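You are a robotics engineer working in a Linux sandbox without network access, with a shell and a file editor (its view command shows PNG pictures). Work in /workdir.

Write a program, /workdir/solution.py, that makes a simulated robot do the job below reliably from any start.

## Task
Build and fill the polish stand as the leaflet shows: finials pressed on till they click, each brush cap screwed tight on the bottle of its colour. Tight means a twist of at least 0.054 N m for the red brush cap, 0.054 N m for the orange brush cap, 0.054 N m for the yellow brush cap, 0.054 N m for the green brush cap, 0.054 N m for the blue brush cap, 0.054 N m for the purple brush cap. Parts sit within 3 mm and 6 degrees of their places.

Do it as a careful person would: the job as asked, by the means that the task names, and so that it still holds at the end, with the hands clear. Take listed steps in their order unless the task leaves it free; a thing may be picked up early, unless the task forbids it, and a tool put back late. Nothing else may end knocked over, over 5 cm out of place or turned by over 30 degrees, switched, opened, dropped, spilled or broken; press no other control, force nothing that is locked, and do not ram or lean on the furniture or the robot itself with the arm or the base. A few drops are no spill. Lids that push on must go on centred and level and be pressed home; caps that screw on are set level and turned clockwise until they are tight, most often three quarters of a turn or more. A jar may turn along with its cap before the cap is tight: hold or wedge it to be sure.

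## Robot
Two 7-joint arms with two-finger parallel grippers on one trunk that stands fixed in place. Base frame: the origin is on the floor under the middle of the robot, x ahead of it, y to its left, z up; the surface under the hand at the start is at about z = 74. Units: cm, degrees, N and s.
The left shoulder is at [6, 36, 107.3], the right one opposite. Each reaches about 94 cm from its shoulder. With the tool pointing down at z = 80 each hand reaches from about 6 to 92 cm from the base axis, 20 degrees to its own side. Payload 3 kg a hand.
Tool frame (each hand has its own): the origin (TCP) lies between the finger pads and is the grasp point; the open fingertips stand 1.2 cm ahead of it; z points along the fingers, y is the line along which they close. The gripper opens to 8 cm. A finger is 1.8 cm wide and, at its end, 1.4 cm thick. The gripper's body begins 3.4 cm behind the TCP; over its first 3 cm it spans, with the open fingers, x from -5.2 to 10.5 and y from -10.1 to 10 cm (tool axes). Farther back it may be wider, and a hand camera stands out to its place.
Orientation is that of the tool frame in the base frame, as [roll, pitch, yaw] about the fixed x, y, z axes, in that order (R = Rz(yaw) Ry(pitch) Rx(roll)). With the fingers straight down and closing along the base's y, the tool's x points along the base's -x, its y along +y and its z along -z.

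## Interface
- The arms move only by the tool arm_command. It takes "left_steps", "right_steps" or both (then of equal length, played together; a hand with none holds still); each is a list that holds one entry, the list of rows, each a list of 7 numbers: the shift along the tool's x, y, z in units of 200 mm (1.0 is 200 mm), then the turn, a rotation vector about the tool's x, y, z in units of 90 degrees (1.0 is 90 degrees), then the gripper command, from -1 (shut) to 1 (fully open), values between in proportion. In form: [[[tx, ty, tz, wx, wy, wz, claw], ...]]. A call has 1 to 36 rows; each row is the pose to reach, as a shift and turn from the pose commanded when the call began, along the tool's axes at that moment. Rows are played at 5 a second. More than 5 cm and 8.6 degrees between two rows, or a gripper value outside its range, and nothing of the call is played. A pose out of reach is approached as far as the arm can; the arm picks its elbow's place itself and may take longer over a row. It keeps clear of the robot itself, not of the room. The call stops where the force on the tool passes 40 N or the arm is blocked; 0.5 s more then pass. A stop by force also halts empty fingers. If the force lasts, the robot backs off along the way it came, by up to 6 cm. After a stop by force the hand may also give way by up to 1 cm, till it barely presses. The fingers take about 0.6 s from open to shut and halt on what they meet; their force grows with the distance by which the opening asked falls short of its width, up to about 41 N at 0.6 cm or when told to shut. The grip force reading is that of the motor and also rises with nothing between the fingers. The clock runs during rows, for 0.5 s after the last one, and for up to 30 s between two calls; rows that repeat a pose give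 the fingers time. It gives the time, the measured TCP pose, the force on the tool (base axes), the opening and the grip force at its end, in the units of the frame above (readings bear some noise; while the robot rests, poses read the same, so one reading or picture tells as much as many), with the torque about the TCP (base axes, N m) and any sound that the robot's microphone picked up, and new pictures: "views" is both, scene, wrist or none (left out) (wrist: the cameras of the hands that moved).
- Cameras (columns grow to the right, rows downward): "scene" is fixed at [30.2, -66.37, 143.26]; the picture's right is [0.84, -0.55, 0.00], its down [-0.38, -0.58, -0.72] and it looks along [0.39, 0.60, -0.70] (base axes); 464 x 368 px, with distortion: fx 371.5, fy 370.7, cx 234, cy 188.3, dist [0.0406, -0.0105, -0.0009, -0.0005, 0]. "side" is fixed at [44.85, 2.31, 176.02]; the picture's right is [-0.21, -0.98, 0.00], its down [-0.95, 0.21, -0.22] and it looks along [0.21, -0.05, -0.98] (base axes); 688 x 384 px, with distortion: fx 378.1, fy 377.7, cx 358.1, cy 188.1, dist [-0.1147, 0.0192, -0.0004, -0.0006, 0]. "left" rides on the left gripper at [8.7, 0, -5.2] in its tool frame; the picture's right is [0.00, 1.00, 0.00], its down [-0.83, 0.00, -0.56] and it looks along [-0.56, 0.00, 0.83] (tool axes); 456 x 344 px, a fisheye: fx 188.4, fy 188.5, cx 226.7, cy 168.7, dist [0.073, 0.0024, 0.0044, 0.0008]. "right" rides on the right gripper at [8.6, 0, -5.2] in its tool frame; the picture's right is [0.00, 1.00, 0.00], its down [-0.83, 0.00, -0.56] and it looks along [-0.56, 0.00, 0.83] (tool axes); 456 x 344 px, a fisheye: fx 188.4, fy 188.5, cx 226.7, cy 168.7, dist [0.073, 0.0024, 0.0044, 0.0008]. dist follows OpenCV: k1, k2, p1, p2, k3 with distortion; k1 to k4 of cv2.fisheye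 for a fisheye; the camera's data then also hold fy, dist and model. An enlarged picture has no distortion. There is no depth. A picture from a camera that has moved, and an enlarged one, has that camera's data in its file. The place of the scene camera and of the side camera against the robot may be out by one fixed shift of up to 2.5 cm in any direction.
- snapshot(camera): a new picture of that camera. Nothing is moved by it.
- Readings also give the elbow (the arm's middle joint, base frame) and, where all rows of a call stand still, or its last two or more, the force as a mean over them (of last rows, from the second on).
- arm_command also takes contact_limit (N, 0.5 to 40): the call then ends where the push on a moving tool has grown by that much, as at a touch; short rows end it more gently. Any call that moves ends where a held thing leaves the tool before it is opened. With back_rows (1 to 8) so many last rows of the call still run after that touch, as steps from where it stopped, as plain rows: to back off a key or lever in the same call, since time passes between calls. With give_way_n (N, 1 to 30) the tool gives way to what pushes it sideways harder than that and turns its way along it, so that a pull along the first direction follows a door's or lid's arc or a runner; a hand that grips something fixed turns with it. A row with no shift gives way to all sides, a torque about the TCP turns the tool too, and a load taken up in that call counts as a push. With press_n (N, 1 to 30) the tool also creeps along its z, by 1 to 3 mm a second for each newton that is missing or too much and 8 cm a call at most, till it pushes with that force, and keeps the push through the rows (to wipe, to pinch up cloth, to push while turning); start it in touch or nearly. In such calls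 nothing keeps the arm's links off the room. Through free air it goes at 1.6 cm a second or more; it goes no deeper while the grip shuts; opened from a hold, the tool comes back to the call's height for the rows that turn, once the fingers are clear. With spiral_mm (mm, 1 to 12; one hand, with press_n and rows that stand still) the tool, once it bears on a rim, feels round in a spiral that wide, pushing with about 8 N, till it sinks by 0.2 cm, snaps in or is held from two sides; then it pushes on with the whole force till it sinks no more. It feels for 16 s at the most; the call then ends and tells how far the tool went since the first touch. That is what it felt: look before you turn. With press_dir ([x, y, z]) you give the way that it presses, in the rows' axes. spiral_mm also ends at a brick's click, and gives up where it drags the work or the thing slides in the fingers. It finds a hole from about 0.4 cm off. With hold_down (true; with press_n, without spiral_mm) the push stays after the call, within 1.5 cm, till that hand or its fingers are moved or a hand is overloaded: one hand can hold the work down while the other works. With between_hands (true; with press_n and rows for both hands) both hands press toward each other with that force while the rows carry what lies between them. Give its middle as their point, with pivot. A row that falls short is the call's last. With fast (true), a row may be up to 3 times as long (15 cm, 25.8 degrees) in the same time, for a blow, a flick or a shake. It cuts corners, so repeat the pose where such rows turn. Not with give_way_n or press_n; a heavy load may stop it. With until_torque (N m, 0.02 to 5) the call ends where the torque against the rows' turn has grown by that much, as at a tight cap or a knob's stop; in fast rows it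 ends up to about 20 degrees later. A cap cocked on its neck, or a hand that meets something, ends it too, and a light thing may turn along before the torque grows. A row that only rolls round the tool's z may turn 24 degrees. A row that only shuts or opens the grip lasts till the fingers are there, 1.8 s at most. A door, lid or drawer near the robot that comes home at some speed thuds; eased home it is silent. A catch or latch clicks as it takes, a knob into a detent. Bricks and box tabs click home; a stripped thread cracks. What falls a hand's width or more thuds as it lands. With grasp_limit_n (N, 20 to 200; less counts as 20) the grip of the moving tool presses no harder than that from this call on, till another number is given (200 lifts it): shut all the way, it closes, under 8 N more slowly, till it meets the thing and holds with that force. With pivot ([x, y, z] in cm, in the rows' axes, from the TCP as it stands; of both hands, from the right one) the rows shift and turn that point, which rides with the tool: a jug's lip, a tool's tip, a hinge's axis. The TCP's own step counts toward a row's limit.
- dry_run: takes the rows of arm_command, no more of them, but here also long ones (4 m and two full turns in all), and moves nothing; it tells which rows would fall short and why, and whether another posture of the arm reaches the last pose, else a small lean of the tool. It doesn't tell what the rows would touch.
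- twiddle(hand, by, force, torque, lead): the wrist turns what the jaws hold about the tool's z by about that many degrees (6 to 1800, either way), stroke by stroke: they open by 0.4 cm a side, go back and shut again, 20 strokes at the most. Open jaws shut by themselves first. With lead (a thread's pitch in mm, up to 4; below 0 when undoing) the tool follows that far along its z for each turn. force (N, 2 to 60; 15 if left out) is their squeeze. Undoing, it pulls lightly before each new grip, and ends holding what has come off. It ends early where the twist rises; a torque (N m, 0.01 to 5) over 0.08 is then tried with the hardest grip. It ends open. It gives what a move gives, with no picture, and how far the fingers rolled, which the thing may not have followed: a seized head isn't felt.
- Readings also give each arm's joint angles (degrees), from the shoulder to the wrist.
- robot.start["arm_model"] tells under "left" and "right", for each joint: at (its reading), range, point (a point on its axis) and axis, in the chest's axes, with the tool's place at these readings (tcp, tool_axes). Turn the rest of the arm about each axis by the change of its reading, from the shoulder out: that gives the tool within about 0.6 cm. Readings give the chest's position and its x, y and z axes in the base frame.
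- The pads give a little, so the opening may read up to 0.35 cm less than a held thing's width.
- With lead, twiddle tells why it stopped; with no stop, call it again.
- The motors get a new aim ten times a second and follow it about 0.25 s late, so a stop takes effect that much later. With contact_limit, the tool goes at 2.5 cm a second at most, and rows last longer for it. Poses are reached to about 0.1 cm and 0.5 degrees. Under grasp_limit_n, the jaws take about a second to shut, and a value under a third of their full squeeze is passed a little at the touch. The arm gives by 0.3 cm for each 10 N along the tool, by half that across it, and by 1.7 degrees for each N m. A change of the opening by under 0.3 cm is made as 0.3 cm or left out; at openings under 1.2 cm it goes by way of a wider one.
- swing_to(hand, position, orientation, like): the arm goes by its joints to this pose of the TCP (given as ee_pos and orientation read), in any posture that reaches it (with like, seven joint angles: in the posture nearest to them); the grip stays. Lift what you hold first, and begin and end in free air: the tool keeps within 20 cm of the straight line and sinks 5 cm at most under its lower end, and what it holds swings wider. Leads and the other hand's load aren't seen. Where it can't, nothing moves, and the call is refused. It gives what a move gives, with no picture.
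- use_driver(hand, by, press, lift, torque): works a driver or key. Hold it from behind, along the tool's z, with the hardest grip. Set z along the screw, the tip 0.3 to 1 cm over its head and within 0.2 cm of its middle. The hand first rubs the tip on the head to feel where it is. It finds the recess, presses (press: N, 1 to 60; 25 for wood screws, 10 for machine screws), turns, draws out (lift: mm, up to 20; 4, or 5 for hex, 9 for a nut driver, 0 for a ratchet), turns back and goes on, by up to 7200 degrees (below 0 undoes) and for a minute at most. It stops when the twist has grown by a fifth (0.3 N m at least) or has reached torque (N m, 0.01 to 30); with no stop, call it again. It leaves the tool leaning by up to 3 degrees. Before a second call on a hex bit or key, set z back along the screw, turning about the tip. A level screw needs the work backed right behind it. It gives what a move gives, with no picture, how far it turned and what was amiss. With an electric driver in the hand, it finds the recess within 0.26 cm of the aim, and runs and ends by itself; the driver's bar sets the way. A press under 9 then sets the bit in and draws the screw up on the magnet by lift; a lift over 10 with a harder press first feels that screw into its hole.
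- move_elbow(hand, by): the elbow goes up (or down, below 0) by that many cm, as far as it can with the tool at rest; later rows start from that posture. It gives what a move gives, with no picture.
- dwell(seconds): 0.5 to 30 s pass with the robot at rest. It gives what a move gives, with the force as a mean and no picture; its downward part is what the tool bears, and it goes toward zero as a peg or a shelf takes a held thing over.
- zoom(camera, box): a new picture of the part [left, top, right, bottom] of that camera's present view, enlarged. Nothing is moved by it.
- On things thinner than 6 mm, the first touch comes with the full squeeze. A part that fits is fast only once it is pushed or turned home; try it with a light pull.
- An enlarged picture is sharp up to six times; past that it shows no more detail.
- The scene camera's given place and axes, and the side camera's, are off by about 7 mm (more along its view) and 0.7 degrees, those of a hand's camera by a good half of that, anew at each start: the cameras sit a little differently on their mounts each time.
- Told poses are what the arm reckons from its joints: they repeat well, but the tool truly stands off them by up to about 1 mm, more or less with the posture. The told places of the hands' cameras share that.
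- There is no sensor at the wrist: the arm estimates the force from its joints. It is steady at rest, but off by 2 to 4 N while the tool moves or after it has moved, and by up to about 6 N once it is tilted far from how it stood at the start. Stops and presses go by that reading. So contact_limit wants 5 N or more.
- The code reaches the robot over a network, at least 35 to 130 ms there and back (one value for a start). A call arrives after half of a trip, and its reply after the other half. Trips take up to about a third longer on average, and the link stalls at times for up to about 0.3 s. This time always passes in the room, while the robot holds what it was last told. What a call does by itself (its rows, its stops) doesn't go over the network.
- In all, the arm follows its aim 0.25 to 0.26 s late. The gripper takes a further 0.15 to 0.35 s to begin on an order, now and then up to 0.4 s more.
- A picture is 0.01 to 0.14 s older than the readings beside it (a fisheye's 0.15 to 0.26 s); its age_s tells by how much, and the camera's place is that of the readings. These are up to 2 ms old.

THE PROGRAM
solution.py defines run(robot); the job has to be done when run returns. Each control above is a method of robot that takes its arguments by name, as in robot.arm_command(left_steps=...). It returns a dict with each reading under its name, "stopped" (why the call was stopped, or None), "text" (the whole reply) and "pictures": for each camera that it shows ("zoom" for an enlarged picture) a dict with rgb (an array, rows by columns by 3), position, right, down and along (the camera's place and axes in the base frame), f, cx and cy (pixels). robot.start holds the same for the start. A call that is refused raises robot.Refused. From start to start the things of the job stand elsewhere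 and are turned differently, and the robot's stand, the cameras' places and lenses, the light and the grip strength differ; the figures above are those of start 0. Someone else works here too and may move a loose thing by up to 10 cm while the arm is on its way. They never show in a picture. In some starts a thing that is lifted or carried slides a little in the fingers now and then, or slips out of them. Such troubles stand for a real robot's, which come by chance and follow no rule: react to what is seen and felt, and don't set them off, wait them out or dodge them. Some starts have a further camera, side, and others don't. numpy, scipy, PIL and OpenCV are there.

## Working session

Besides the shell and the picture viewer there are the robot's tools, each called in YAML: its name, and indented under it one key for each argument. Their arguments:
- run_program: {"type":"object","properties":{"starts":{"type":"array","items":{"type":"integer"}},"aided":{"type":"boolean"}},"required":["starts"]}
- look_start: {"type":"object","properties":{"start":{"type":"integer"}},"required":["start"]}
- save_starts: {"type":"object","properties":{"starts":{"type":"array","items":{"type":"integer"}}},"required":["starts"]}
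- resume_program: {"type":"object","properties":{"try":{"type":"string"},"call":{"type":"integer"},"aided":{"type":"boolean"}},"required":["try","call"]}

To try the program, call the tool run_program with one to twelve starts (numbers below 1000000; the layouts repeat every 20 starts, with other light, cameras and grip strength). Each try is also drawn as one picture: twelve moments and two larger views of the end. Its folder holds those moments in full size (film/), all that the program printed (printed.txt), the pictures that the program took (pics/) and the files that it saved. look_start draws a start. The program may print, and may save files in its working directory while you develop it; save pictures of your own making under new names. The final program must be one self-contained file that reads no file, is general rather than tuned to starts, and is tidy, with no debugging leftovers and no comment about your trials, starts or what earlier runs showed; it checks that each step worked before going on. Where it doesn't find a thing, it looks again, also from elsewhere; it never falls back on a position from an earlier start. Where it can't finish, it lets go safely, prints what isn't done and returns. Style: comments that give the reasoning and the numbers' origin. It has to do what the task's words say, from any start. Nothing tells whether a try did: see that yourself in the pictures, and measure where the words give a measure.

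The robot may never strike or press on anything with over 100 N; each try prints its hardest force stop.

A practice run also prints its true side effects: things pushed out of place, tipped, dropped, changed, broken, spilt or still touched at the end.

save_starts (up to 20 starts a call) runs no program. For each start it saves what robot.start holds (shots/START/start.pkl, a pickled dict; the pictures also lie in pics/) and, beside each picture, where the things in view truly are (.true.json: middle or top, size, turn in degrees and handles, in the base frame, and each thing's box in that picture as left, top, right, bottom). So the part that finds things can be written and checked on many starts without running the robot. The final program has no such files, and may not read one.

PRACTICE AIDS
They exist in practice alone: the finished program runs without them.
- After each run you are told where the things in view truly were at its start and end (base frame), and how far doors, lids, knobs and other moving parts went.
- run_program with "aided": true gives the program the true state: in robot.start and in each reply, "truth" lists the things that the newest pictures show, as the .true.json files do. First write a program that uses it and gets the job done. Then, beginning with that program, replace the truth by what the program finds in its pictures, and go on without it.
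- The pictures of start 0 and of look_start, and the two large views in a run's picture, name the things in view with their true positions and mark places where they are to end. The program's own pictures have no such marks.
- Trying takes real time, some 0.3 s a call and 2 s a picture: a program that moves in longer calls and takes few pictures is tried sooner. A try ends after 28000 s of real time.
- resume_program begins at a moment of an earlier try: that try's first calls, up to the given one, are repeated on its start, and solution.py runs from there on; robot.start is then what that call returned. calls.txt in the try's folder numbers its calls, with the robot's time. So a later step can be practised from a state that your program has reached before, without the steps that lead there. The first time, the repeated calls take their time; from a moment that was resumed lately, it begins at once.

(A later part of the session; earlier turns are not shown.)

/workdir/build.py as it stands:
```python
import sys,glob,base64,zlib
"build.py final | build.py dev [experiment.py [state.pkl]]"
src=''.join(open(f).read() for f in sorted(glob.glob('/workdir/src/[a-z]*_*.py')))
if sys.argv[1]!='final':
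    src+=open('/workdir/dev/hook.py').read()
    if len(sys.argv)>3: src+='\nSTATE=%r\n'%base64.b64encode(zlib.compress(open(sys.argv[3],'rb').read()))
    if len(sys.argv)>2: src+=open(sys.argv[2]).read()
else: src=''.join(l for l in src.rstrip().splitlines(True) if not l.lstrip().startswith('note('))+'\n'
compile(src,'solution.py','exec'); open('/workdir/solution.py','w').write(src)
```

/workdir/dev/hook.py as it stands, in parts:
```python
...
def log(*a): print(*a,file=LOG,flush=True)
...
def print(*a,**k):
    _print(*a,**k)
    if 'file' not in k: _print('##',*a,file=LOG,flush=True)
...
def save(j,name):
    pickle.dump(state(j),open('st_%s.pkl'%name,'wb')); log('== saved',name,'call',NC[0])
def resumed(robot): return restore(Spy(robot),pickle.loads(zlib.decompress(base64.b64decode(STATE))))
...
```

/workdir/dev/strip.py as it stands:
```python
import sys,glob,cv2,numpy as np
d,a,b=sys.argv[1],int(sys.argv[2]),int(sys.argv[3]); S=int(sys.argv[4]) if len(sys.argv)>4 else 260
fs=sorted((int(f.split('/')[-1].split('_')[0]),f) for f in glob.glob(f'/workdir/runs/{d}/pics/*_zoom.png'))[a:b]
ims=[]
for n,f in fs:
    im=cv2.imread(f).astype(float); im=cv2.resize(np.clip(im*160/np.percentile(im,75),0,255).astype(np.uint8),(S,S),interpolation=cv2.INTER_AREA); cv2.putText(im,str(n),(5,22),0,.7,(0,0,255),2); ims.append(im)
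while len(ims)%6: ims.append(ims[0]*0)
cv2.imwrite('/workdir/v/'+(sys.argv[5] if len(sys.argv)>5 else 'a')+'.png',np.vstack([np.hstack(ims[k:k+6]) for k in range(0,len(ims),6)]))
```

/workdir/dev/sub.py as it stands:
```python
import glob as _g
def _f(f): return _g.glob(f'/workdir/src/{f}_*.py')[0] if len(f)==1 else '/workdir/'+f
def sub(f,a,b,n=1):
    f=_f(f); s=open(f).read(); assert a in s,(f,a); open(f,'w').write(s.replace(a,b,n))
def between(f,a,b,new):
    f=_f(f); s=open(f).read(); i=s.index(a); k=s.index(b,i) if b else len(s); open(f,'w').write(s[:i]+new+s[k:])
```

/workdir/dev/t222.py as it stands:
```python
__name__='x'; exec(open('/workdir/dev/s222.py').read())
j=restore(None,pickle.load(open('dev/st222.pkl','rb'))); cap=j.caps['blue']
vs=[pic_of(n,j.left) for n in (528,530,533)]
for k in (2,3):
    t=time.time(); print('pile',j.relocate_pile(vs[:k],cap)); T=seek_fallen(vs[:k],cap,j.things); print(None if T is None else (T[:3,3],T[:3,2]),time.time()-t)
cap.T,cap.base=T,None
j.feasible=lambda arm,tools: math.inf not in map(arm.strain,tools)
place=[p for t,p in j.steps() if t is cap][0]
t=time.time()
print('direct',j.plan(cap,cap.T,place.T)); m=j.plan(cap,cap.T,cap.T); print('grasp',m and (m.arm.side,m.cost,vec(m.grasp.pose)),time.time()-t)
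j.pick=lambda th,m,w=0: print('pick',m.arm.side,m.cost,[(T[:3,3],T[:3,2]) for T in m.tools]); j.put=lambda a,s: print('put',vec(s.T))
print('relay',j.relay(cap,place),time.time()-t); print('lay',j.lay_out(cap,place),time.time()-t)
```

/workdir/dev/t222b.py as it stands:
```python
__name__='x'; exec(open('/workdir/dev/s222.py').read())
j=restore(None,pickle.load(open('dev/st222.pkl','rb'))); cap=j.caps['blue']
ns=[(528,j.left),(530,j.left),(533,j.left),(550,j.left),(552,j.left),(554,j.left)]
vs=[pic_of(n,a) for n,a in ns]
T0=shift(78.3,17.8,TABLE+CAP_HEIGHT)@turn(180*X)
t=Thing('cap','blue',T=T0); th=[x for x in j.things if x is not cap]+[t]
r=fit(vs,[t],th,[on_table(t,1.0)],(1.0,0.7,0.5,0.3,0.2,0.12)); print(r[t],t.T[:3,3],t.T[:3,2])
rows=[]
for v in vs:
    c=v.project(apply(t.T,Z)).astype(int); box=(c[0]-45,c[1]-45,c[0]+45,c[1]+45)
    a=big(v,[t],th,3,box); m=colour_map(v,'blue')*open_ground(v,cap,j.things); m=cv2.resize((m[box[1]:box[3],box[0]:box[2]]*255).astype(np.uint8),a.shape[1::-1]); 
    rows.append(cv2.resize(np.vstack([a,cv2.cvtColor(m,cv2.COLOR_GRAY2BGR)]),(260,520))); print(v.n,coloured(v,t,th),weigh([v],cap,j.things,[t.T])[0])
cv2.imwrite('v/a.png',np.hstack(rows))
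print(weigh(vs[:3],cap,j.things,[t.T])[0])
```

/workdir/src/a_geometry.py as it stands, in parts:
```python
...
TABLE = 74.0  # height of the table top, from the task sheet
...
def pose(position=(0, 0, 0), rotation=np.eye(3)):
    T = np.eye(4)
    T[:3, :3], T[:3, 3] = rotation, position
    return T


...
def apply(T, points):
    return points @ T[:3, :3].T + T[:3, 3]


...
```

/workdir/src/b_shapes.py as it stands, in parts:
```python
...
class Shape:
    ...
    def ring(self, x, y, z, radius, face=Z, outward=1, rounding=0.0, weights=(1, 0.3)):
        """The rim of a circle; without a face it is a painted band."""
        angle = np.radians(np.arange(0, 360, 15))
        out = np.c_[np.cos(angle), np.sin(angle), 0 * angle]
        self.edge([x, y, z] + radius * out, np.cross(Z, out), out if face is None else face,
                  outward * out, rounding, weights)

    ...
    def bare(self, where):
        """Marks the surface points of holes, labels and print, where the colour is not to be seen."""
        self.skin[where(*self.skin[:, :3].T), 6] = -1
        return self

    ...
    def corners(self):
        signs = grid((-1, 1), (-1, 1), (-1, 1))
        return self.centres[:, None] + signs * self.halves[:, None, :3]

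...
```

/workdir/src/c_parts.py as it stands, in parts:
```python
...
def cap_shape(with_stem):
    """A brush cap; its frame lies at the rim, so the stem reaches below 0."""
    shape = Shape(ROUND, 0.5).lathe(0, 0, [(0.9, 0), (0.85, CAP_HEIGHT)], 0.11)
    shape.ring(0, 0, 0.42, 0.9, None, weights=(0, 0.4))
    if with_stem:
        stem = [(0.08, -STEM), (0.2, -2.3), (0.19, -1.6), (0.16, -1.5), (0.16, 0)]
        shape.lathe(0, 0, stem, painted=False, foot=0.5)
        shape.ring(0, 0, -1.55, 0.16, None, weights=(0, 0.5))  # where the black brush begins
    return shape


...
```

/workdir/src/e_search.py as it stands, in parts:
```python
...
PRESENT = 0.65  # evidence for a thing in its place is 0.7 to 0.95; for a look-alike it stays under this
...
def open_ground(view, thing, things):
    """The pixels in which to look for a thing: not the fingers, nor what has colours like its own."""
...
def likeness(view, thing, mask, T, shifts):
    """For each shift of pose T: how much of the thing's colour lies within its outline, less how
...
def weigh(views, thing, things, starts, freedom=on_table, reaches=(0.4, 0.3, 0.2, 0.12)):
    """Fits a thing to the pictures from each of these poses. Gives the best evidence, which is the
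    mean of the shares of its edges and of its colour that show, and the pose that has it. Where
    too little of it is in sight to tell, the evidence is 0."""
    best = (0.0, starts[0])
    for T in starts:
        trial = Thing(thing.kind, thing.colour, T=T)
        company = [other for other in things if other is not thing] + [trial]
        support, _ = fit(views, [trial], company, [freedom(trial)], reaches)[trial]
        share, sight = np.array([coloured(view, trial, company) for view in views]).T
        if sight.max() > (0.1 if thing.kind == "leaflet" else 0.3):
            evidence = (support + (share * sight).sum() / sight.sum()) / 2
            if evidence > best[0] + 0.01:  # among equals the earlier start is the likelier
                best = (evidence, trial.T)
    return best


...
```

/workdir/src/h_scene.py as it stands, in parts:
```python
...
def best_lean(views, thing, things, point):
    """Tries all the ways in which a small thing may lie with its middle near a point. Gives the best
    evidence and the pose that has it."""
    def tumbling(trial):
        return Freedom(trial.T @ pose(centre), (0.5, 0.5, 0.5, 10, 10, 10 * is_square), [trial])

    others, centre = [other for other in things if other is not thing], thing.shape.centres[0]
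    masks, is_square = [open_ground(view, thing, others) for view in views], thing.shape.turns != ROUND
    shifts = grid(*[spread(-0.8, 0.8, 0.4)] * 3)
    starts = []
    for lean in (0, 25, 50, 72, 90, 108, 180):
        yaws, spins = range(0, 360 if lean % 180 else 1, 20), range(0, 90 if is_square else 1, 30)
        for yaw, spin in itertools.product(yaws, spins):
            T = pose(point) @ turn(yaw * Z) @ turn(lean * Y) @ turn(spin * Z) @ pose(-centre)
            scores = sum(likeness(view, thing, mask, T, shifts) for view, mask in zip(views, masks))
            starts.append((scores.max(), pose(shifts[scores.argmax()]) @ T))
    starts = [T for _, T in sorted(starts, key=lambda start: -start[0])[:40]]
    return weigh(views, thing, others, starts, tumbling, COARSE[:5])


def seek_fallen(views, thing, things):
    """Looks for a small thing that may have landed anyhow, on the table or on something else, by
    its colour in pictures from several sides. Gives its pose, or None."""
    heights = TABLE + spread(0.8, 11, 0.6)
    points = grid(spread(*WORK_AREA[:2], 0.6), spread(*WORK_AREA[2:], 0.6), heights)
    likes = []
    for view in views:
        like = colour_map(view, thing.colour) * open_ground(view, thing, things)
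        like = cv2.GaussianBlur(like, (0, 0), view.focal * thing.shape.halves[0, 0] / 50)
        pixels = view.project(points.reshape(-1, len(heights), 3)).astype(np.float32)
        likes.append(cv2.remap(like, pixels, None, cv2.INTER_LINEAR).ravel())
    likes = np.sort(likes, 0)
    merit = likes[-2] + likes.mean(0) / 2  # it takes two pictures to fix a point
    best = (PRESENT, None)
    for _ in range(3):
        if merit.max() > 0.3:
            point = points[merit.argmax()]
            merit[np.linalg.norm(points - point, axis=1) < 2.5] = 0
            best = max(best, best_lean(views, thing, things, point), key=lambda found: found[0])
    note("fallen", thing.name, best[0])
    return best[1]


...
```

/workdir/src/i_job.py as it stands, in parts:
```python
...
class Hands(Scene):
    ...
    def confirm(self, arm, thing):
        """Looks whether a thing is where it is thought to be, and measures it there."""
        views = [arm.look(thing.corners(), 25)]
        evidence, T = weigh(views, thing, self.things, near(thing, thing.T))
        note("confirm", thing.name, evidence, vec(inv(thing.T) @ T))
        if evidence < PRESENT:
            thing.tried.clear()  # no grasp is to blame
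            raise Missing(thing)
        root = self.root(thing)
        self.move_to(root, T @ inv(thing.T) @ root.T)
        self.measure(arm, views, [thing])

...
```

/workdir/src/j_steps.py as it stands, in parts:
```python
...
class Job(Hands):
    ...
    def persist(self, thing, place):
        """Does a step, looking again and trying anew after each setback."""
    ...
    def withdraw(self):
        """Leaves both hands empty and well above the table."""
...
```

View /workdir/v/a.png

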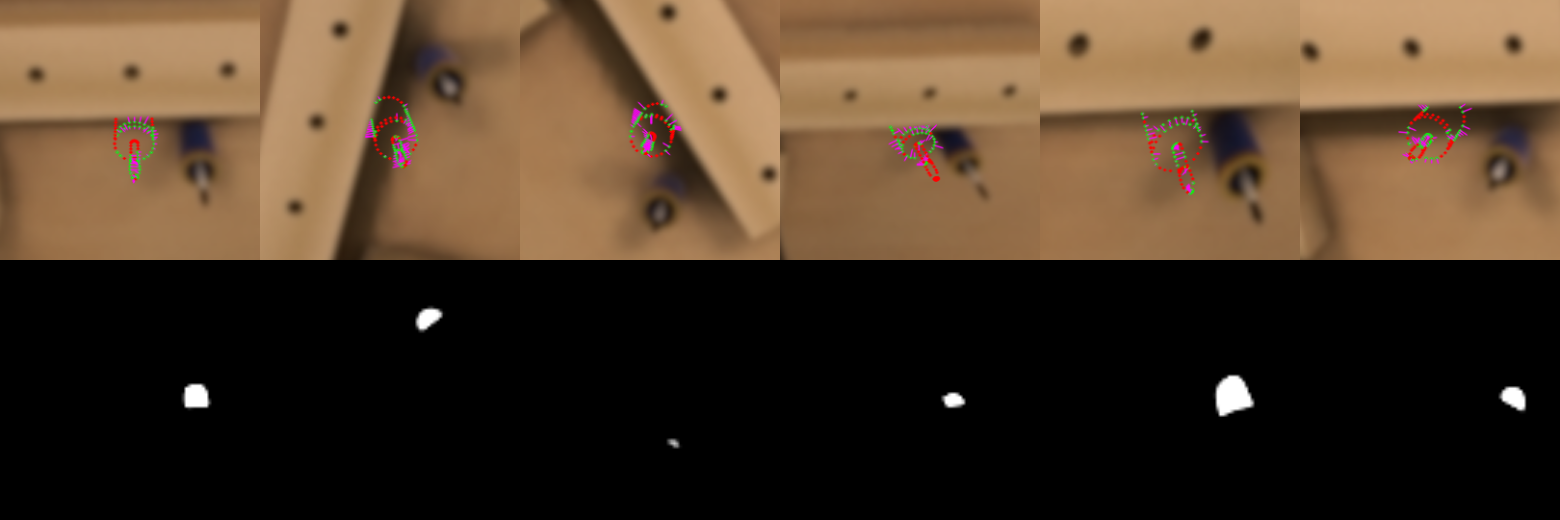

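```bash
cd /workdir && cat src/b_shapes.py
```

```text
# ----------------------------------------------------------------------------------------------
# Shapes. One model per kind of thing serves for finding it, measuring it and keeping clear of it.
# ----------------------------------------------------------------------------------------------

# A solid is the room between five pairs of planes, which makes a box or an eight-sided prism.
FACES = np.array([X, Y, Z, unit(X + Y), unit(X - Y)])


class Shape:
    """Geometry in the thing's own frame: z up from its underside, x along its length.

    turns lists the turns about z that leave it looking the same; step is the spacing of the
    points that stand for its surface.
    """

    def __init__(self, turns=(0,), step=1.0):
        self.turns, self.step = turns, step
        self.centres, self.halves = np.zeros((0, 3)), np.zeros((0, 5))
        self.edges = np.zeros((0, 16))  # point, tangent, two normals, rounding, two weights, solid
        self.limbs = np.zeros((0, 8))  # axis x, y, radius, z, normal r, normal z, side, solid
        self.skin = np.zeros((0, 7))  # point, normal, solid
        self.painted = []  # the solids that have the thing's own colour

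    def solid(self, centre, half, is_round=False):
        corner = half[0] if is_round else (half[0] + half[1]) / math.sqrt(2)
        self.centres = np.vstack([self.centres, centre])
        self.halves = np.vstack([self.halves, [*half, corner, corner]])
        return self

    def _rows(self, *columns):
        """Table rows from columns of values or of single ones, with the newest solid's number last."""
        count = max(len(c) for c in columns if np.ndim(c) == 2)
        columns += (len(self.centres) - 1,)
        return np.hstack([np.broadcast_to(c, (count, np.size(c) if np.ndim(c) < 2 else c.shape[1]))
                          for c in columns])

    def edge(self, points, tangent, first, second, rounding=0.0, weights=(1, 0.3)):
        """An edge between faces with these normals. Seen as an outline it is sharp; seen as a
        crease between two lit faces it is soft, hence a weight for either case."""
        core = points - rounding * (first + second)
        self.edges = np.vstack([self.edges, self._rows(core, tangent, first, second, rounding, weights)])

    def line(self, start, end, first, second, rounding=0.0, weights=(1, 0.3)):
        """A straight edge."""
        start, end = np.array(start, float), np.array(end, float)
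        length = norm(end - start)
        inset = min(0.3, length / 4) / length  # corners are rounded, so stay off them
        along = spread(inset, 1 - inset, 0.6 * self.step / length)[:, None]
        self.edge(start + along * (end - start), unit(end - start), first, second, rounding, weights)

    def frame(self, x, y, z, hx, hy, face=Z, outward=1, rounding=0.0, weights=(1, 0.3)):
        """The rim of a rectangle: of a block, or with outward = -1 of a hole."""
        for side, along, reach, half in ((X, Y, hx, hy), (Y, X, hy, hx)):
            for sign in (-1, 1):
                middle = np.array([x, y, z]) + sign * reach * side
                self.line(middle - half * along, middle + half * along, face, outward * sign * side,
                          rounding, weights)

    def ring(self, x, y, z, radius, face=Z, outward=1, rounding=0.0, weights=(1, 0.3)):
        """The rim of a circle; without a face it is a painted band."""
        angle = np.radians(np.arange(0, 360, 15))
        out = np.c_[np.cos(angle), np.sin(angle), 0 * angle]
        self.edge([x, y, z] + radius * out, np.cross(Z, out), out if face is None else face,
                  outward * out, rounding, weights)

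    def box(self, hx, hy, bottom, top, rounding=0.1, foot=0.3, crease=0.3):
        """A block with these half sizes. Shadow blurs its foot, so that edge has its own weight."""
        half, centre = np.array([hx, hy, (top - bottom) / 2]), np.array([0, 0, (top + bottom) / 2])
        self.solid(centre, half)
        self.painted.append(len(self.centres) - 1)
        self.frame(0, 0, top, hx, hy, Z, 1, rounding, (1, crease))
        self.frame(0, 0, bottom, hx, hy, -Z, 1, rounding, (foot, crease))
        for sx, sy in itertools.product((-1, 1), repeat=2):
            self.line((sx * hx, sy * hy, bottom), (sx * hx, sy * hy, top), sx * X, sy * Y, rounding, (1, crease))
        for axis, sign in itertools.product(range(3), (-1, 1)):
            inner = np.maximum(half - 0.25, half / 2)
            spans = [[sign * half[k]] if k == axis else spread(-inner[k], inner[k], self.step)
                     for k in range(3)]
            self.skin = np.vstack([self.skin, self._rows(centre + grid(*spans), sign * FACES[axis])])
        return self

    def lathe(self, x, y, profile, rounding=0.0, painted=True, foot=0.3):
        """A round body with this profile of (radius, height), from the bottom up."""
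        (low_r, bottom), (top_r, top) = profile[0], profile[-1]
        widest = max(r for r, _ in profile)
        self.solid((x, y, (top + bottom) / 2), (widest, widest, (top - bottom) / 2), True)
        self.painted += [len(self.centres) - 1] * painted
        angle = np.radians(np.arange(0, 360, 30))
        out = np.c_[np.cos(angle), np.sin(angle), 0 * angle]
        for (r0, z0), (r1, z1) in zip(profile, profile[1:]):
            nr, nz = unit(np.array([z1 - z0, r0 - r1]))
            for f in spread(0.12, 0.88, 0.3 / (z1 - z0)):
                r, z = r0 + f * (r1 - r0), z0 + f * (z1 - z0)
                self.limbs = np.vstack([self.limbs, self._rows(x, y, r, z, nr, nz, np.array([[-1], [1]]))])
                self.skin = np.vstack([self.skin, self._rows([x, y, z] + r * out, nr * out + nz * Z)])
        self.skin = np.vstack([self.skin, self._rows([x, y, top] + 0.6 * top_r * out, Z)])
        self.ring(x, y, top, top_r, Z, 1, rounding)
        self.ring(x, y, bottom, low_r, -Z, 1, 0.0, (foot, 0.3))
        return self

    def bare(self, where):
        """Marks the surface points of holes, labels and print, where the colour is not to be seen."""
        self.skin[where(*self.skin[:, :3].T), 6] = -1
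        return self

    def outline(self, eye):
        """The edges that face an eye: points, tangents, outward normals (zero for creases),
        weights and the solid of each."""
        core, tangent, first, second = np.split(self.edges[:, :12], 4, axis=1)
        rounding, as_outline, as_crease, solid = self.edges[:, 12:].T
        sight = unit(eye - core)
        lit_first, lit_second = (first * sight).sum(1) > 0.02, (second * sight).sum(1) > 0.02
        crease = (lit_first & lit_second)[:, None]
        middle, across = unit(first + second), unit(np.cross(tangent, sight))
        across *= np.sign((across * middle).sum(1))[:, None]
        points = core + rounding[:, None] * np.where(crease, middle, across)
        weight = np.where(crease[:, 0], as_crease, as_outline) * (lit_first | lit_second)

        # The outline of a round body runs where its normal is square to the line of sight.
        x, y, radius, z, nr, nz, side, limb_solid = self.limbs.T
        cosine = (radius - nz * (eye[2] - z) / nr) / (np.hypot(eye[0] - x, eye[1] - y) + 1e-9)
        angle = np.arctan2(eye[1] - y, eye[0] - x) + side * np.arccos(np.clip(cosine, -1, 1))
        out = np.c_[np.cos(angle), np.sin(angle), 0 * angle]
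        nr, nz = nr[:, None], nz[:, None]
        result = (np.vstack([points, np.c_[x, y, z] + radius[:, None] * out]),
                  np.vstack([tangent, nr * Z - nz * out]),
                  np.vstack([across * ~crease, nr * out + nz * Z]),
                  np.r_[weight, abs(cosine) < 0.95], np.r_[solid, limb_solid].astype(int))
        return [column[result[3] > 0] for column in result]

    def distances(self, points):
        """How far each point lies outside the shape (a little short beside corners)."""
        offsets = abs((points @ FACES.T)[:, None] - self.centres @ FACES.T)
        return (offsets - self.halves).max(2).min(1)

    def cloud(self):
        """Points all over the surface, the edges among them."""
        edges = self.edges[:, :3] + self.edges[:, 12:13] * (self.edges[:, 6:9] + self.edges[:, 9:12])
        return np.vstack([edges, self.skin[:, :3]])

    def corners(self):
        signs = grid((-1, 1), (-1, 1), (-1, 1))
        return self.centres[:, None] + signs * self.halves[:, None, :3]

    def hides(self, eye, points, own_solid=None, grow=0.06):
        """Which points it covers from the eye. The last 0.4 cm of each line of sight are left out,
        so that a thing does not hide what merely stands on it."""
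        sight = points - eye
        sight = (sight - 0.4 * unit(sight)) @ FACES.T + 1e-9
        start = (self.centres - eye) @ FACES.T
        one, other = ((start + s * (self.halves + grow)) / sight[:, None] for s in (-1, 1))
        enter, leave = np.minimum(one, other).max(2), np.maximum(one, other).min(2)
        hit = (enter < leave) & (enter < 1) & (enter > 0)
        if own_solid is not None:
            hit[np.arange(len(points)), own_solid] = False
        return hit.any(1)
```

```bash
cd /workdir && sed -i 's/shift(78.3,17.8,/shift(79.3,20.0,/' dev/t222b.py && cat >> dev/t222b.py <<'EOF'
for k in (2,3):
  for dz in (-0.8,0,0.8):
    e,T=best_lean(vs[:k],cap,j.things,apply(t.T,1.8*Z)+dz*Z); print(k,dz,e,T[:3,3],T[:3,2])
for v in vs: print(likeness(v,cap,open_ground(v,cap,j.things),t.T,np.zeros((1,3))))
EOF
python3 dev/t222b.py
```

```text
(np.float64(0.4969147005444646), np.float64(551.0)) [79.   20.45 77.57] [ 0.  0. -1.]
528 (np.float32(0.35108823), np.float64(1.0)) 0.41812264058325027
530 (np.float32(0.5392149), np.float64(1.0)) 0.40286416618720344
533 (np.float32(0.0), np.float64(1.0)) 0.34293478260869564
550 (np.float32(0.25577465), np.float64(0.86)) 0.5274834065752871
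552 (np.float32(0.34780553), np.float64(1.0)) 0.4066099323656248
554 (np.float32(0.34879944), np.float64(1.0)) 0.628655354095542
0.4144919556849319
2 -0.8 0.6342600734081378 [79.85 20.98 72.3 ] [-0.32 -0.03  0.95]
2 0 0.5974100468487575 [78.9  20.88 77.98] [ 0.01 -0.   -1.  ]
2 0.8 0.5974100468487575 [78.9  20.88 77.98] [ 0.01 -0.   -1.  ]
3 -0.8 0.7222463655702931 [78.47 20.84 77.84] [ 0.13  0.01 -0.99]
3 0 0.529879105430017 [78.88 20.88 78.01] [ 0. -0. -1.]
3 0.8 0.518041558637147 [78.88 20.89 78.01] [ 0.  0. -1.]
[0.35]
[0.5]
[-0.]
[0.21]
[0.32]
[0.35]
```

View /workdir/v/a.png

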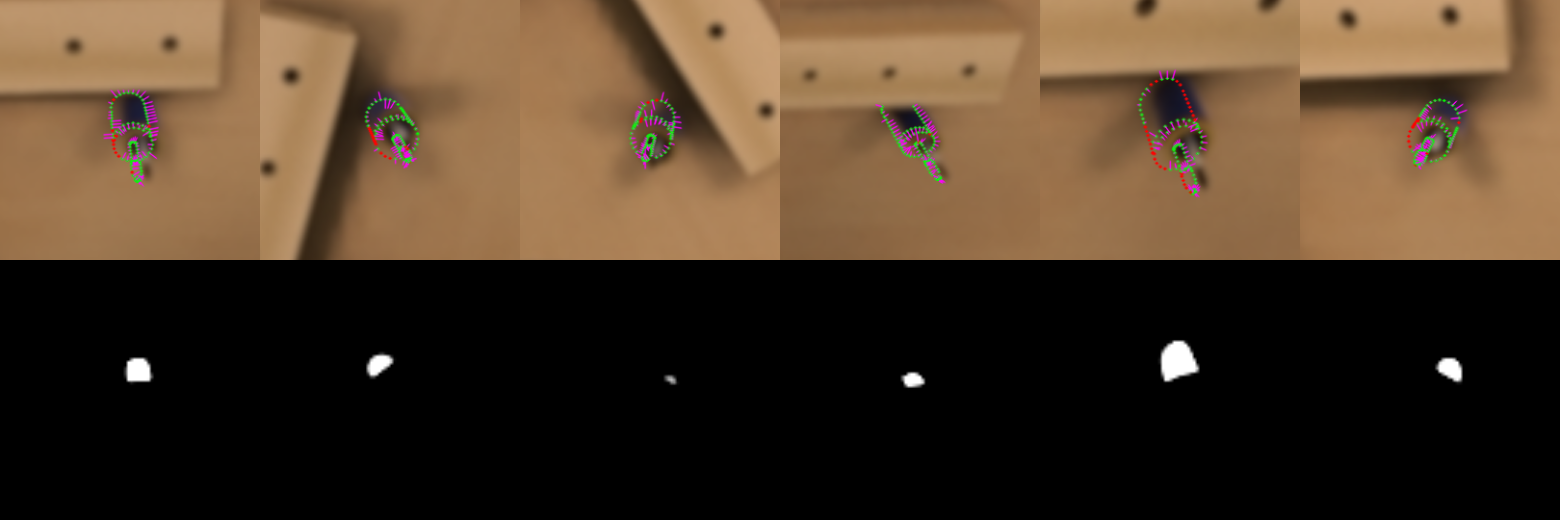

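```bash
cd /workdir && python3 - <<'EOF'
exec(open('/workdir/dev/sub.py').read())
sub('c','''    shape.ring(0, 0, 0.42, 0.9, None, weights=(0, 0.4))
''','''    shape.ring(0, 0, 0.42, 0.9, None, weights=(0, 0.4))
    shape.bare(lambda x, y, z: z < 0.5)  # a gold band
''')
sub('h','''            starts.append((scores.max(), pose(shifts[scores.argmax()]) @ T))
''','''            scores[thing.corners(T)[:, 2].min() + shifts[:, 2] < TABLE - 0.9] = -1  # sunk into the table
            starts.append((scores.max(), pose(shifts[scores.argmax()]) @ T))
''')
sub('h','''    best = (PRESENT, None)
    for _ in range(3):''','''    best = (PRESENT - 0.15, None)  # from afar this is only a lead; a close look has to bear it out
    for _ in range(3):''')
EOF
python3 dev/t222b.py | tail -14; python3 dev/t222.py
```

```text
554 (np.float32(0.38755494), np.float64(1.0)) 0.6661381521950598
0.42877666080724386
2 -0.8 0.6310736585053089 [78.91 20.88 77.96] [ 0.01 -0.   -1.  ]
2 0 0.6272108642191723 [78.9  20.88 77.98] [ 0.01 -0.   -1.  ]
2 0.8 0.6272108642191723 [78.9  20.88 77.98] [ 0.01 -0.   -1.  ]
3 -0.8 0.5263206897433647 [78.89 20.89 78.  ] [ 0.  0. -1.]
3 0 0.5521023985904158 [78.88 20.88 78.01] [ 0. -0. -1.]
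3 0.8 0.539561556725626 [78.88 20.89 78.01] [ 0.  0. -1.]
[0.39]
[0.56]
[-0.]
[0.22]
[0.36]
[0.39]
pile False
  > fallen blue cap 0.65
(array([78.91, 20.88, 77.93]), array([-0., -0., -1.])) 1.5178940296173096
pile False
  > fallen blue cap 0.54
(array([78.89, 20.88, 77.98]), array([ 0.,  0., -1.])) 2.1986377239227295
direct None
grasp ('left', np.float64(4.293548961526964), array([  0.84,   0.  ,   0.27,   0.  , -34.  ,   0.  ])) 1.268385410308838
relay False 5.696285963058472
  > lay out blue cap 0 left [  51.78    4.     74.9  -127.28    0.    127.28]
pick left 4.7302107949164665 [(array([78.01, 20.88, 77.68]), array([ 0.63,  0.  , -0.77])), (array([51.5 ,  4.  , 75.78]), array([-0.78,  0.  , -0.63]))]
put [  51.78    4.     74.9  -127.28    0.    127.28]
lay True 10.546587467193604
```

```bash
cd /workdir && cat > dev/x20.py <<'EOF'
def run(robot):
  try:
    j=resumed(robot)
    for a in j.arms:
        a.reading=robot.start; a.aim=a.told; a.claw=a.gap/4-1
    j.robot=None
    robot.start.setdefault('pictures',{})
    steps=list(j.steps())[-2:]
    for t,p in steps:
        log('==== STEP',t.name); j.persist(t,p); save(j,t.name.replace(' ','_'))
    j.withdraw(); print('done')
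  except Exception: print(traceback.format_exc()[-1500:])
EOF
python3 build.py dev dev/x20.py dev/st222.pkl
```

```text
(no output)
```

resume_program:
  try: "045_start222"
  call: 468

```text
start 222: the program ran to its end; ended at 1606 s after 235 calls; force stops 0; side effects: none; picture: runs/048_start222/film.png
truly, at the start (base frame, cm): marble slab middle [67.9, -20.0, 78.0], turned -93.0 degrees; riser block middle [78.4, -48.5, 75.7], turned -90.0 degrees; well bar middle [47.4, -37.0, 74.7], turned -93.0 degrees; well bar middle [60.5, -47.7, 74.7], turned -60.0 degrees; colour sign middle [81.3, 2.8, 82.6], turned -89.0 degrees; red polish bottle middle [65.1, -3.7, 76.3], turned -123.0 degrees; orange polish bottle middle [50.3, -7.4, 76.3], turned -122.0 degrees; yellow polish bottle middle [67.2, 18.8, 76.3], turned -69.0 degrees; green polish bottle middle [66.0, 9.4, 76.3], turned -126.0 degrees; blue polish bottle middle [49.2, 4.4, 76.3], turned -94.0 degrees; purple polish bottle middle [55.7, -1.2, 76.3], turned -63.0 degrees; brass finial middle [79.1, -17.2, 74.9], turned -115.0 degrees; brass finial middle [79.3, -22.1, 74.9], turned -89.0 degrees; red brush cap middle [74.2, 13.4, 77.8], turned -88.0 degrees; orange brush cap middle [74.6, 0.8, 77.8], turned -88.0 degrees; yellow brush cap middle [73.8, 21.8, 77.8], turned -88.0 degrees
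truly, at the end (base frame, cm): marble slab middle [67.9, -20.0, 78.0], turned -93.0 degrees; riser block middle [69.1, -20.1, 77.9], turned -93.0 degrees; well bar middle [62.9, -19.8, 76.9], turned -93.0 degrees; well bar middle [69.1, -20.1, 80.3], turned -93.0 degrees; colour sign middle [81.3, 2.8, 82.6], turned -89.0 degrees; red polish bottle middle [63.2, -13.8, 78.5], turned 87.0 degrees; orange polish bottle middle [62.9, -19.8, 78.5], turned 177.0 degrees; yellow polish bottle middle [62.6, -25.7, 78.5], turned -91.0 degrees; green polish bottle middle [69.4, -14.1, 81.9], turned 177.0 degrees; blue polish bottle middle [69.1, -20.1, 81.9], turned -93.0 degrees; purple polish bottle middle [68.8, -26.1, 81.9], turned -1.0 degrees; brass finial middle [69.5, -10.3, 82.0], turned 167.0 degrees; brass finial middle [68.6, -29.9, 82.0], turned 178.0 degrees; red brush cap middle [63.2, -13.8, 80.2], turned 73.0 degrees; orange brush cap middle [62.9, -19.8, 80.2], turned 59.0 degrees; yellow brush cap middle [62.6, -25.7, 80.2], turned 121.0 degrees
Setback at the blue cap: the blue cap is not where it was.
Setback at the blue cap: the blue cap is not where it was.
Setback at the blue cap: the blue cap is not where it was.
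Setback at the blue cap: the blue cap is not where it was.
Setback at the blue cap: the blue cap is not where it was.
Setback at the blue cap: the blue cap is not where it was.
Setback at the blue cap: the blue cap is not where it was.
Setback at the blue cap: the blue cap is not where it was.
Setback at the blue cap: the blue cap is not where it was.
Setback at the blue cap: the blue cap is not where it was.
Setback at the blue cap: the blue cap is not where it was.
Setback at the blue cap: the blue cap is not where it was.
Traceback (most recent call last):
  File "solution.py", line 2120, in run
    log('==== STEP',t.name); j.persist(t,p); save(j,t.name.replace(' ','_'))
                             ~~~~~~~~~^^^^^
  File "solution.py", line 2008, in persist
    raise setback
  File "solution.py", line 2004, in persist
    return self.install(thing, place)
           ~~~~~~~~~~~~^^^^^^^^^^^^^^
  File "solution.py", line 1932, in install
    arm = next((arm for arm in self.arms if arm.held), None) or self.fetch(thing, place)
                                                                ~~~~~~~~~~^^^^^^^^^^^^^^
  File "solution.py", line 1741, in fetch
    if not (self.relay(thing, place) or self.lay_out(thing, place) or self.rake(thing, place)):
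                                        ~~~~~~~~~~~~^^^^^^^^^^^^^^
  File "solution.py", line 1775, in lay_out
    self.pick(thing, move, wider)
    ~~~~~~~~~^^^^^^^^^^^^^^^^^^^^
  File "solution.py", line 1540, in pick
    self.approach(arm, thing, Grasp(inv(thing.T) @ move.tools[0], grasp.width + wider, 0))
    ~~~~~~~~~~~~~^^^^^^^^^^^^^^^^^^^^^^^^^^^^^^^^^^^^^^^^^^^^^^^^^^^^^^^^^^^^^^^^^^^^^^^^^
  File "solution.py", line 1525, in approach
    self.confirm(arm, thing)
    ~~~~~~~~~~~~^^^^^^^^^^^^
  File "solution.py", line 1515, in confirm
    raise Missing(thing)
<run_path>.Missing: the blue cap is not where it was
```

```bash
cd /workdir && cp final_045.py solution.py && grep -E "^(  >|##|====)" runs/048_start222/log.txt | head -30 | cut -c1-190; python3 dev/strip.py 048_start222 0 12 260
```

```text
==== STEP blue cap
  > plan blue cap left [ -0.08   0.15   2.66  78.71 136.34 -17.45] 1.18
  > confirm blue cap 0.07 [ 0.41 -0.2   0.    0.   -0.    0.  ]
## Setback at the blue cap: the blue cap is not where it was.
  > fallen blue cap 0.71
  > inspect 0.93 [  78.91   20.88   77.62    0.   -179.93   -0.55] [-0.    0.01 -1.  ]
  > found blue cap [  78.91   20.88   77.62    0.   -179.93   -0.55]
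  > lay out blue cap 0 left [  51.78    4.     74.9  -127.28    0.    127.28]
  > plan blue cap left [  0.88   0.     0.29   0.   -39.     0.  ] 5.20
  > confirm blue cap 0.00 [ 0.  0.  0.  0.  0. -0.]
## Setback at the blue cap: the blue cap is not where it was.
  > seated blue cap 0.00 [ 0.  0. -0.  0. -0. -0.]
  > fallen blue cap 0.74
  > resync [-0.17 -0.03  0.04]
  > inspect 0.92 [ 78.92  20.87  77.59  -0.   179.96   0.72] [ 0.    0.01 -1.  ]
  > found blue cap [ 78.92  20.87  77.59  -0.   179.96   0.72]
  > lay out blue cap 0 left [  51.78    4.     74.9  -127.28    0.    127.28]
  > plan blue cap left [  0.88   0.     0.29   0.   -39.     0.  ] 5.32
  > confirm blue cap 0.00 [ 0.  0.  0. -0. -0.  0.]
## Setback at the blue cap: the blue cap is not where it was.
  > seated blue cap 0.00 [ 0.  0. -0.  0. -0. -0.]
  > fallen blue cap 0.74
  > inspect 0.94 [  78.93   20.9    77.67    0.   -179.98   -0.56] [-0.    0.01 -1.  ]
  > found blue cap [  78.93   20.9    77.67    0.   -179.98   -0.56]
  > lay out blue cap 0 left [  51.78    4.     74.9  -127.28    0.    127.28]
  > plan blue cap left [  0.88   0.     0.29   0.   -39.     0.  ] 5.06
  > confirm blue cap 0.00 [ 0.  0.  0.  0. -0.  0.]
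## Setback at the blue cap: the blue cap is not where it was.
  > seated blue cap 0.00 [ 0.  0. -0.  0. -0. -0.]
  > fallen blue cap 0.74
```

View /workdir/v/a.png

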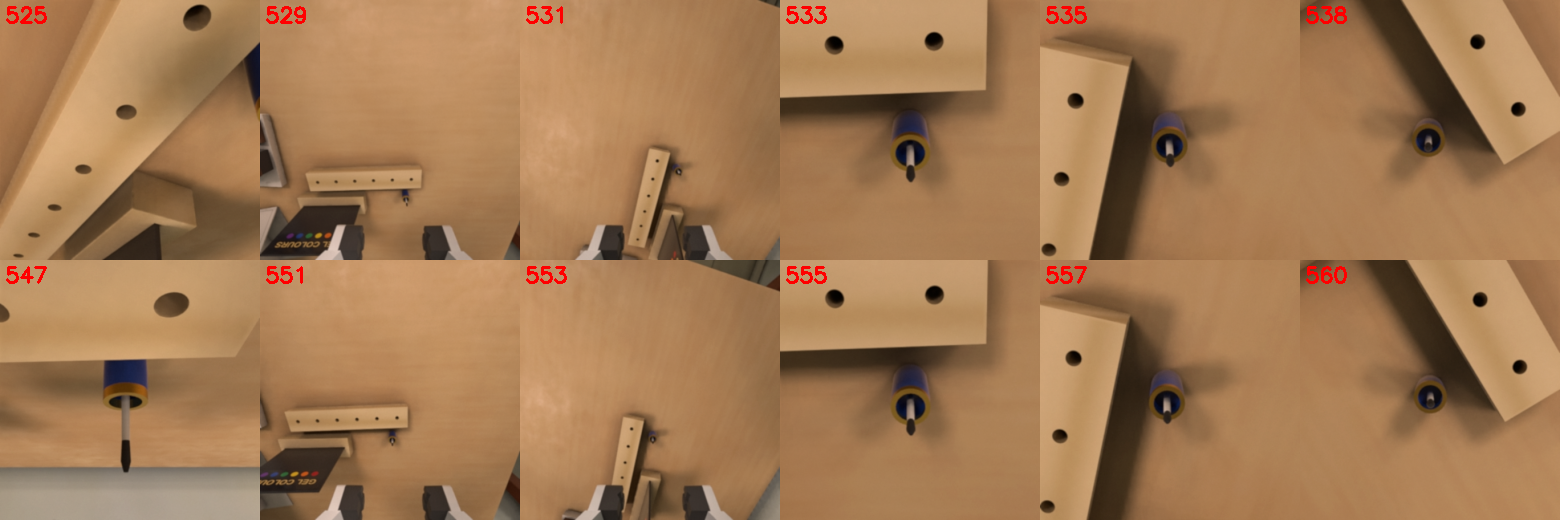

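```bash
cd /workdir && python3 - <<'EOF'
exec(open('/workdir/dev/sub.py').read())
sub('e','''            evidence = (support + (share * sight).sum() / sight.sum()) / 2
''','''            evidence = max(0.02, (support + (share * sight).sum() / sight.sum()) / 2)
''')
sub('i','''        if evidence < PRESENT:
            thing.tried.clear()''','''        if 0 < evidence < PRESENT:  # if it is hidden, the fingers' gap will tell
            thing.tried.clear()''')
EOF
python3 build.py dev dev/x20.py dev/st222.pkl
```

```text
(no output)
```

resume_program:
  try: "045_start222"
  call: 468

```text
start 222: the program ran to its end; ended at 1403 s after 120 calls; force stops 0; side effects: none; picture: runs/049_start222/film.png
truly, at the start (base frame, cm): marble slab middle [67.9, -20.0, 78.0], turned -93.0 degrees; riser block middle [78.4, -48.5, 75.7], turned -90.0 degrees; well bar middle [47.4, -37.0, 74.7], turned -93.0 degrees; well bar middle [60.5, -47.7, 74.7], turned -60.0 degrees; colour sign middle [81.3, 2.8, 82.6], turned -89.0 degrees; red polish bottle middle [65.1, -3.7, 76.3], turned -123.0 degrees; orange polish bottle middle [50.3, -7.4, 76.3], turned -122.0 degrees; yellow polish bottle middle [67.2, 18.8, 76.3], turned -69.0 degrees; green polish bottle middle [66.0, 9.4, 76.3], turned -126.0 degrees; blue polish bottle middle [49.2, 4.4, 76.3], turned -94.0 degrees; purple polish bottle middle [55.7, -1.2, 76.3], turned -63.0 degrees; brass finial middle [79.1, -17.2, 74.9], turned -115.0 degrees; brass finial middle [79.3, -22.1, 74.9], turned -89.0 degrees; red brush cap middle [74.2, 13.4, 77.8], turned -88.0 degrees; orange brush cap middle [74.6, 0.8, 77.8], turned -88.0 degrees; yellow brush cap middle [73.8, 21.8, 77.8], turned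 -88.0 degrees
truly, at the end (base frame, cm): marble slab middle [67.9, -20.0, 78.0], turned -93.0 degrees; riser block middle [69.1, -20.1, 77.9], turned -93.0 degrees; well bar middle [62.9, -19.8, 76.9], turned -93.0 degrees; well bar middle [69.1, -20.1, 80.3], turned -93.0 degrees; colour sign middle [74.1, -20.3, 82.8], turned -93.0 degrees; red polish bottle middle [63.2, -13.8, 78.5], turned 87.0 degrees; orange polish bottle middle [62.9, -19.8, 78.5], turned 177.0 degrees; yellow polish bottle middle [62.6, -25.7, 78.5], turned -91.0 degrees; green polish bottle middle [69.4, -14.1, 81.9], turned 177.0 degrees; blue polish bottle middle [69.1, -20.1, 81.9], turned -91.0 degrees; purple polish bottle middle [68.8, -26.1, 81.9], turned -3.0 degrees; brass finial middle [69.5, -10.3, 82.0], turned 167.0 degrees; brass finial middle [68.6, -29.9, 82.0], turned 178.0 degrees; red brush cap middle [63.2, -13.8, 80.2], turned 73.0 degrees; orange brush cap middle [62.9, -19.8, 80.2], turned 59.0 degrees; yellow brush cap middle [62.6, -25.7, 80.2], turned 121.0 degrees
Setback at the blue cap: the blue cap is not where it was.
Setback at the blue cap: the blue cap does not sit in its place.
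done
```

```bash
cd /workdir && cp final_045.py solution.py && grep -E "^(  >|##|====)" runs/049_start222/log.txt | head -60 | cut -c1-170; python3 dev/strip.py 049_start222 5 29 260
```

```text
==== STEP blue cap
  > plan blue cap left [ -0.08   0.15   2.66  78.71 136.34 -17.45] 1.18
  > resync [-0.17 -0.06  0.02]
  > confirm blue cap 0.09 [ 0.45 -0.31  0.    0.   -0.   -0.  ]
## Setback at the blue cap: the blue cap is not where it was.
  > fallen blue cap 0.74
  > inspect 0.93 [  78.92   20.87   77.6     0.   -179.97   -0.63] [-0.    0.01 -1.  ]
  > found blue cap [  78.92   20.87   77.6     0.   -179.97   -0.63]
  > lay out blue cap 0 left [  51.78    4.     74.9  -127.28    0.    127.28]
  > plan blue cap left [  0.88   0.     0.29   0.   -39.     0.  ] 5.22
  > confirm blue cap 0.00 [ 0. -0.  0.  0. -0.  0.]
  > grip [ 0.   -0.02 -0.03  0.31  0.1  -0.2 ]
  > in hand 0.94 31.90
  > hover [ 0.3  -0.   -0.07  0.18 -0.26 -0.09]
  > deep [ 0.1  -0.03 -0.09  0.18 -0.16 -0.09]
  > misfit 0.10
  > plan blue cap left [   0.89    0.      2.47   -0.   -115.     -0.  ] 5.26
  > confirm blue cap 0.97 [ 0.   -0.29  0.17  3.19 -0.   -0.  ]
  > grip [ 0.2  -0.04 -0.16  0.07 -0.06  0.12]
  > resync [ 0.13  0.02 -0.15]
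  > in hand 0.98 25.30
  > hover [ 0.01  0.02  3.85  0.06 -0.07  0.1 ]
  > deep [ 0.01 -0.01  0.09  0.02  0.03  0.19]
  > misfit 0.09
  > seated blue cap 0.99 [-0.    0.12  0.37 -0.06  0.53 -0.  ]
## Setback at the blue cap: the blue cap does not sit in its place.
  > seated blue cap 0.86 [ 0.08  0.03  0.08  0.11  2.05 -0.  ]
  > found blue cap [ 68.96 -20.04  83.68   0.    -0.   -92.57]
  > confirm blue cap 0.99 [ 0.19  0.04  0.   -0.   -0.   -0.  ]
  > seated blue cap 0.99 [-0.03  0.05 -0.   -0.07  0.05  0.  ]
==== STEP sign
  > plan left 0 [ -6.25   0.    15.6    0.   120.    -0.  ] 1.59
  > confirm sign 0.87 [-0.8  -0.28 -0.    0.    0.   -0.26]
  > in hand 0.56 116.00
  > slid? -88.46 93.93 0.96 [-0.33 -0.01  0.74  0.12 -0.05  0.14]
  > peck 0 [ 0.01 -0.06 -0.04 -0.22  0.06  0.16]
  > level [-0.44 -0.11  0.56 -0.29  1.86 -0.05]
  > down [-0.52  0.05  0.16 -0.34  1.36  0.06]
  > in hand 0.86 107.00
  > slid? 42.62 52.94 0.89 [ 0.13  0.13 -0.11  0.49  0.47 -0.31]
  > misfit 0.33
  > swing left [ 44.7  19.2 -77.1 114.7  21.1  62.5 -41.8]
  > swung [ -6.    5.4 -21.5 115.5   2.4  59.4 -28.6]
  > seated sign 0.93 [-0.04 -0.   -0.04 -0.17 -0.04 -0.06]
## done
```

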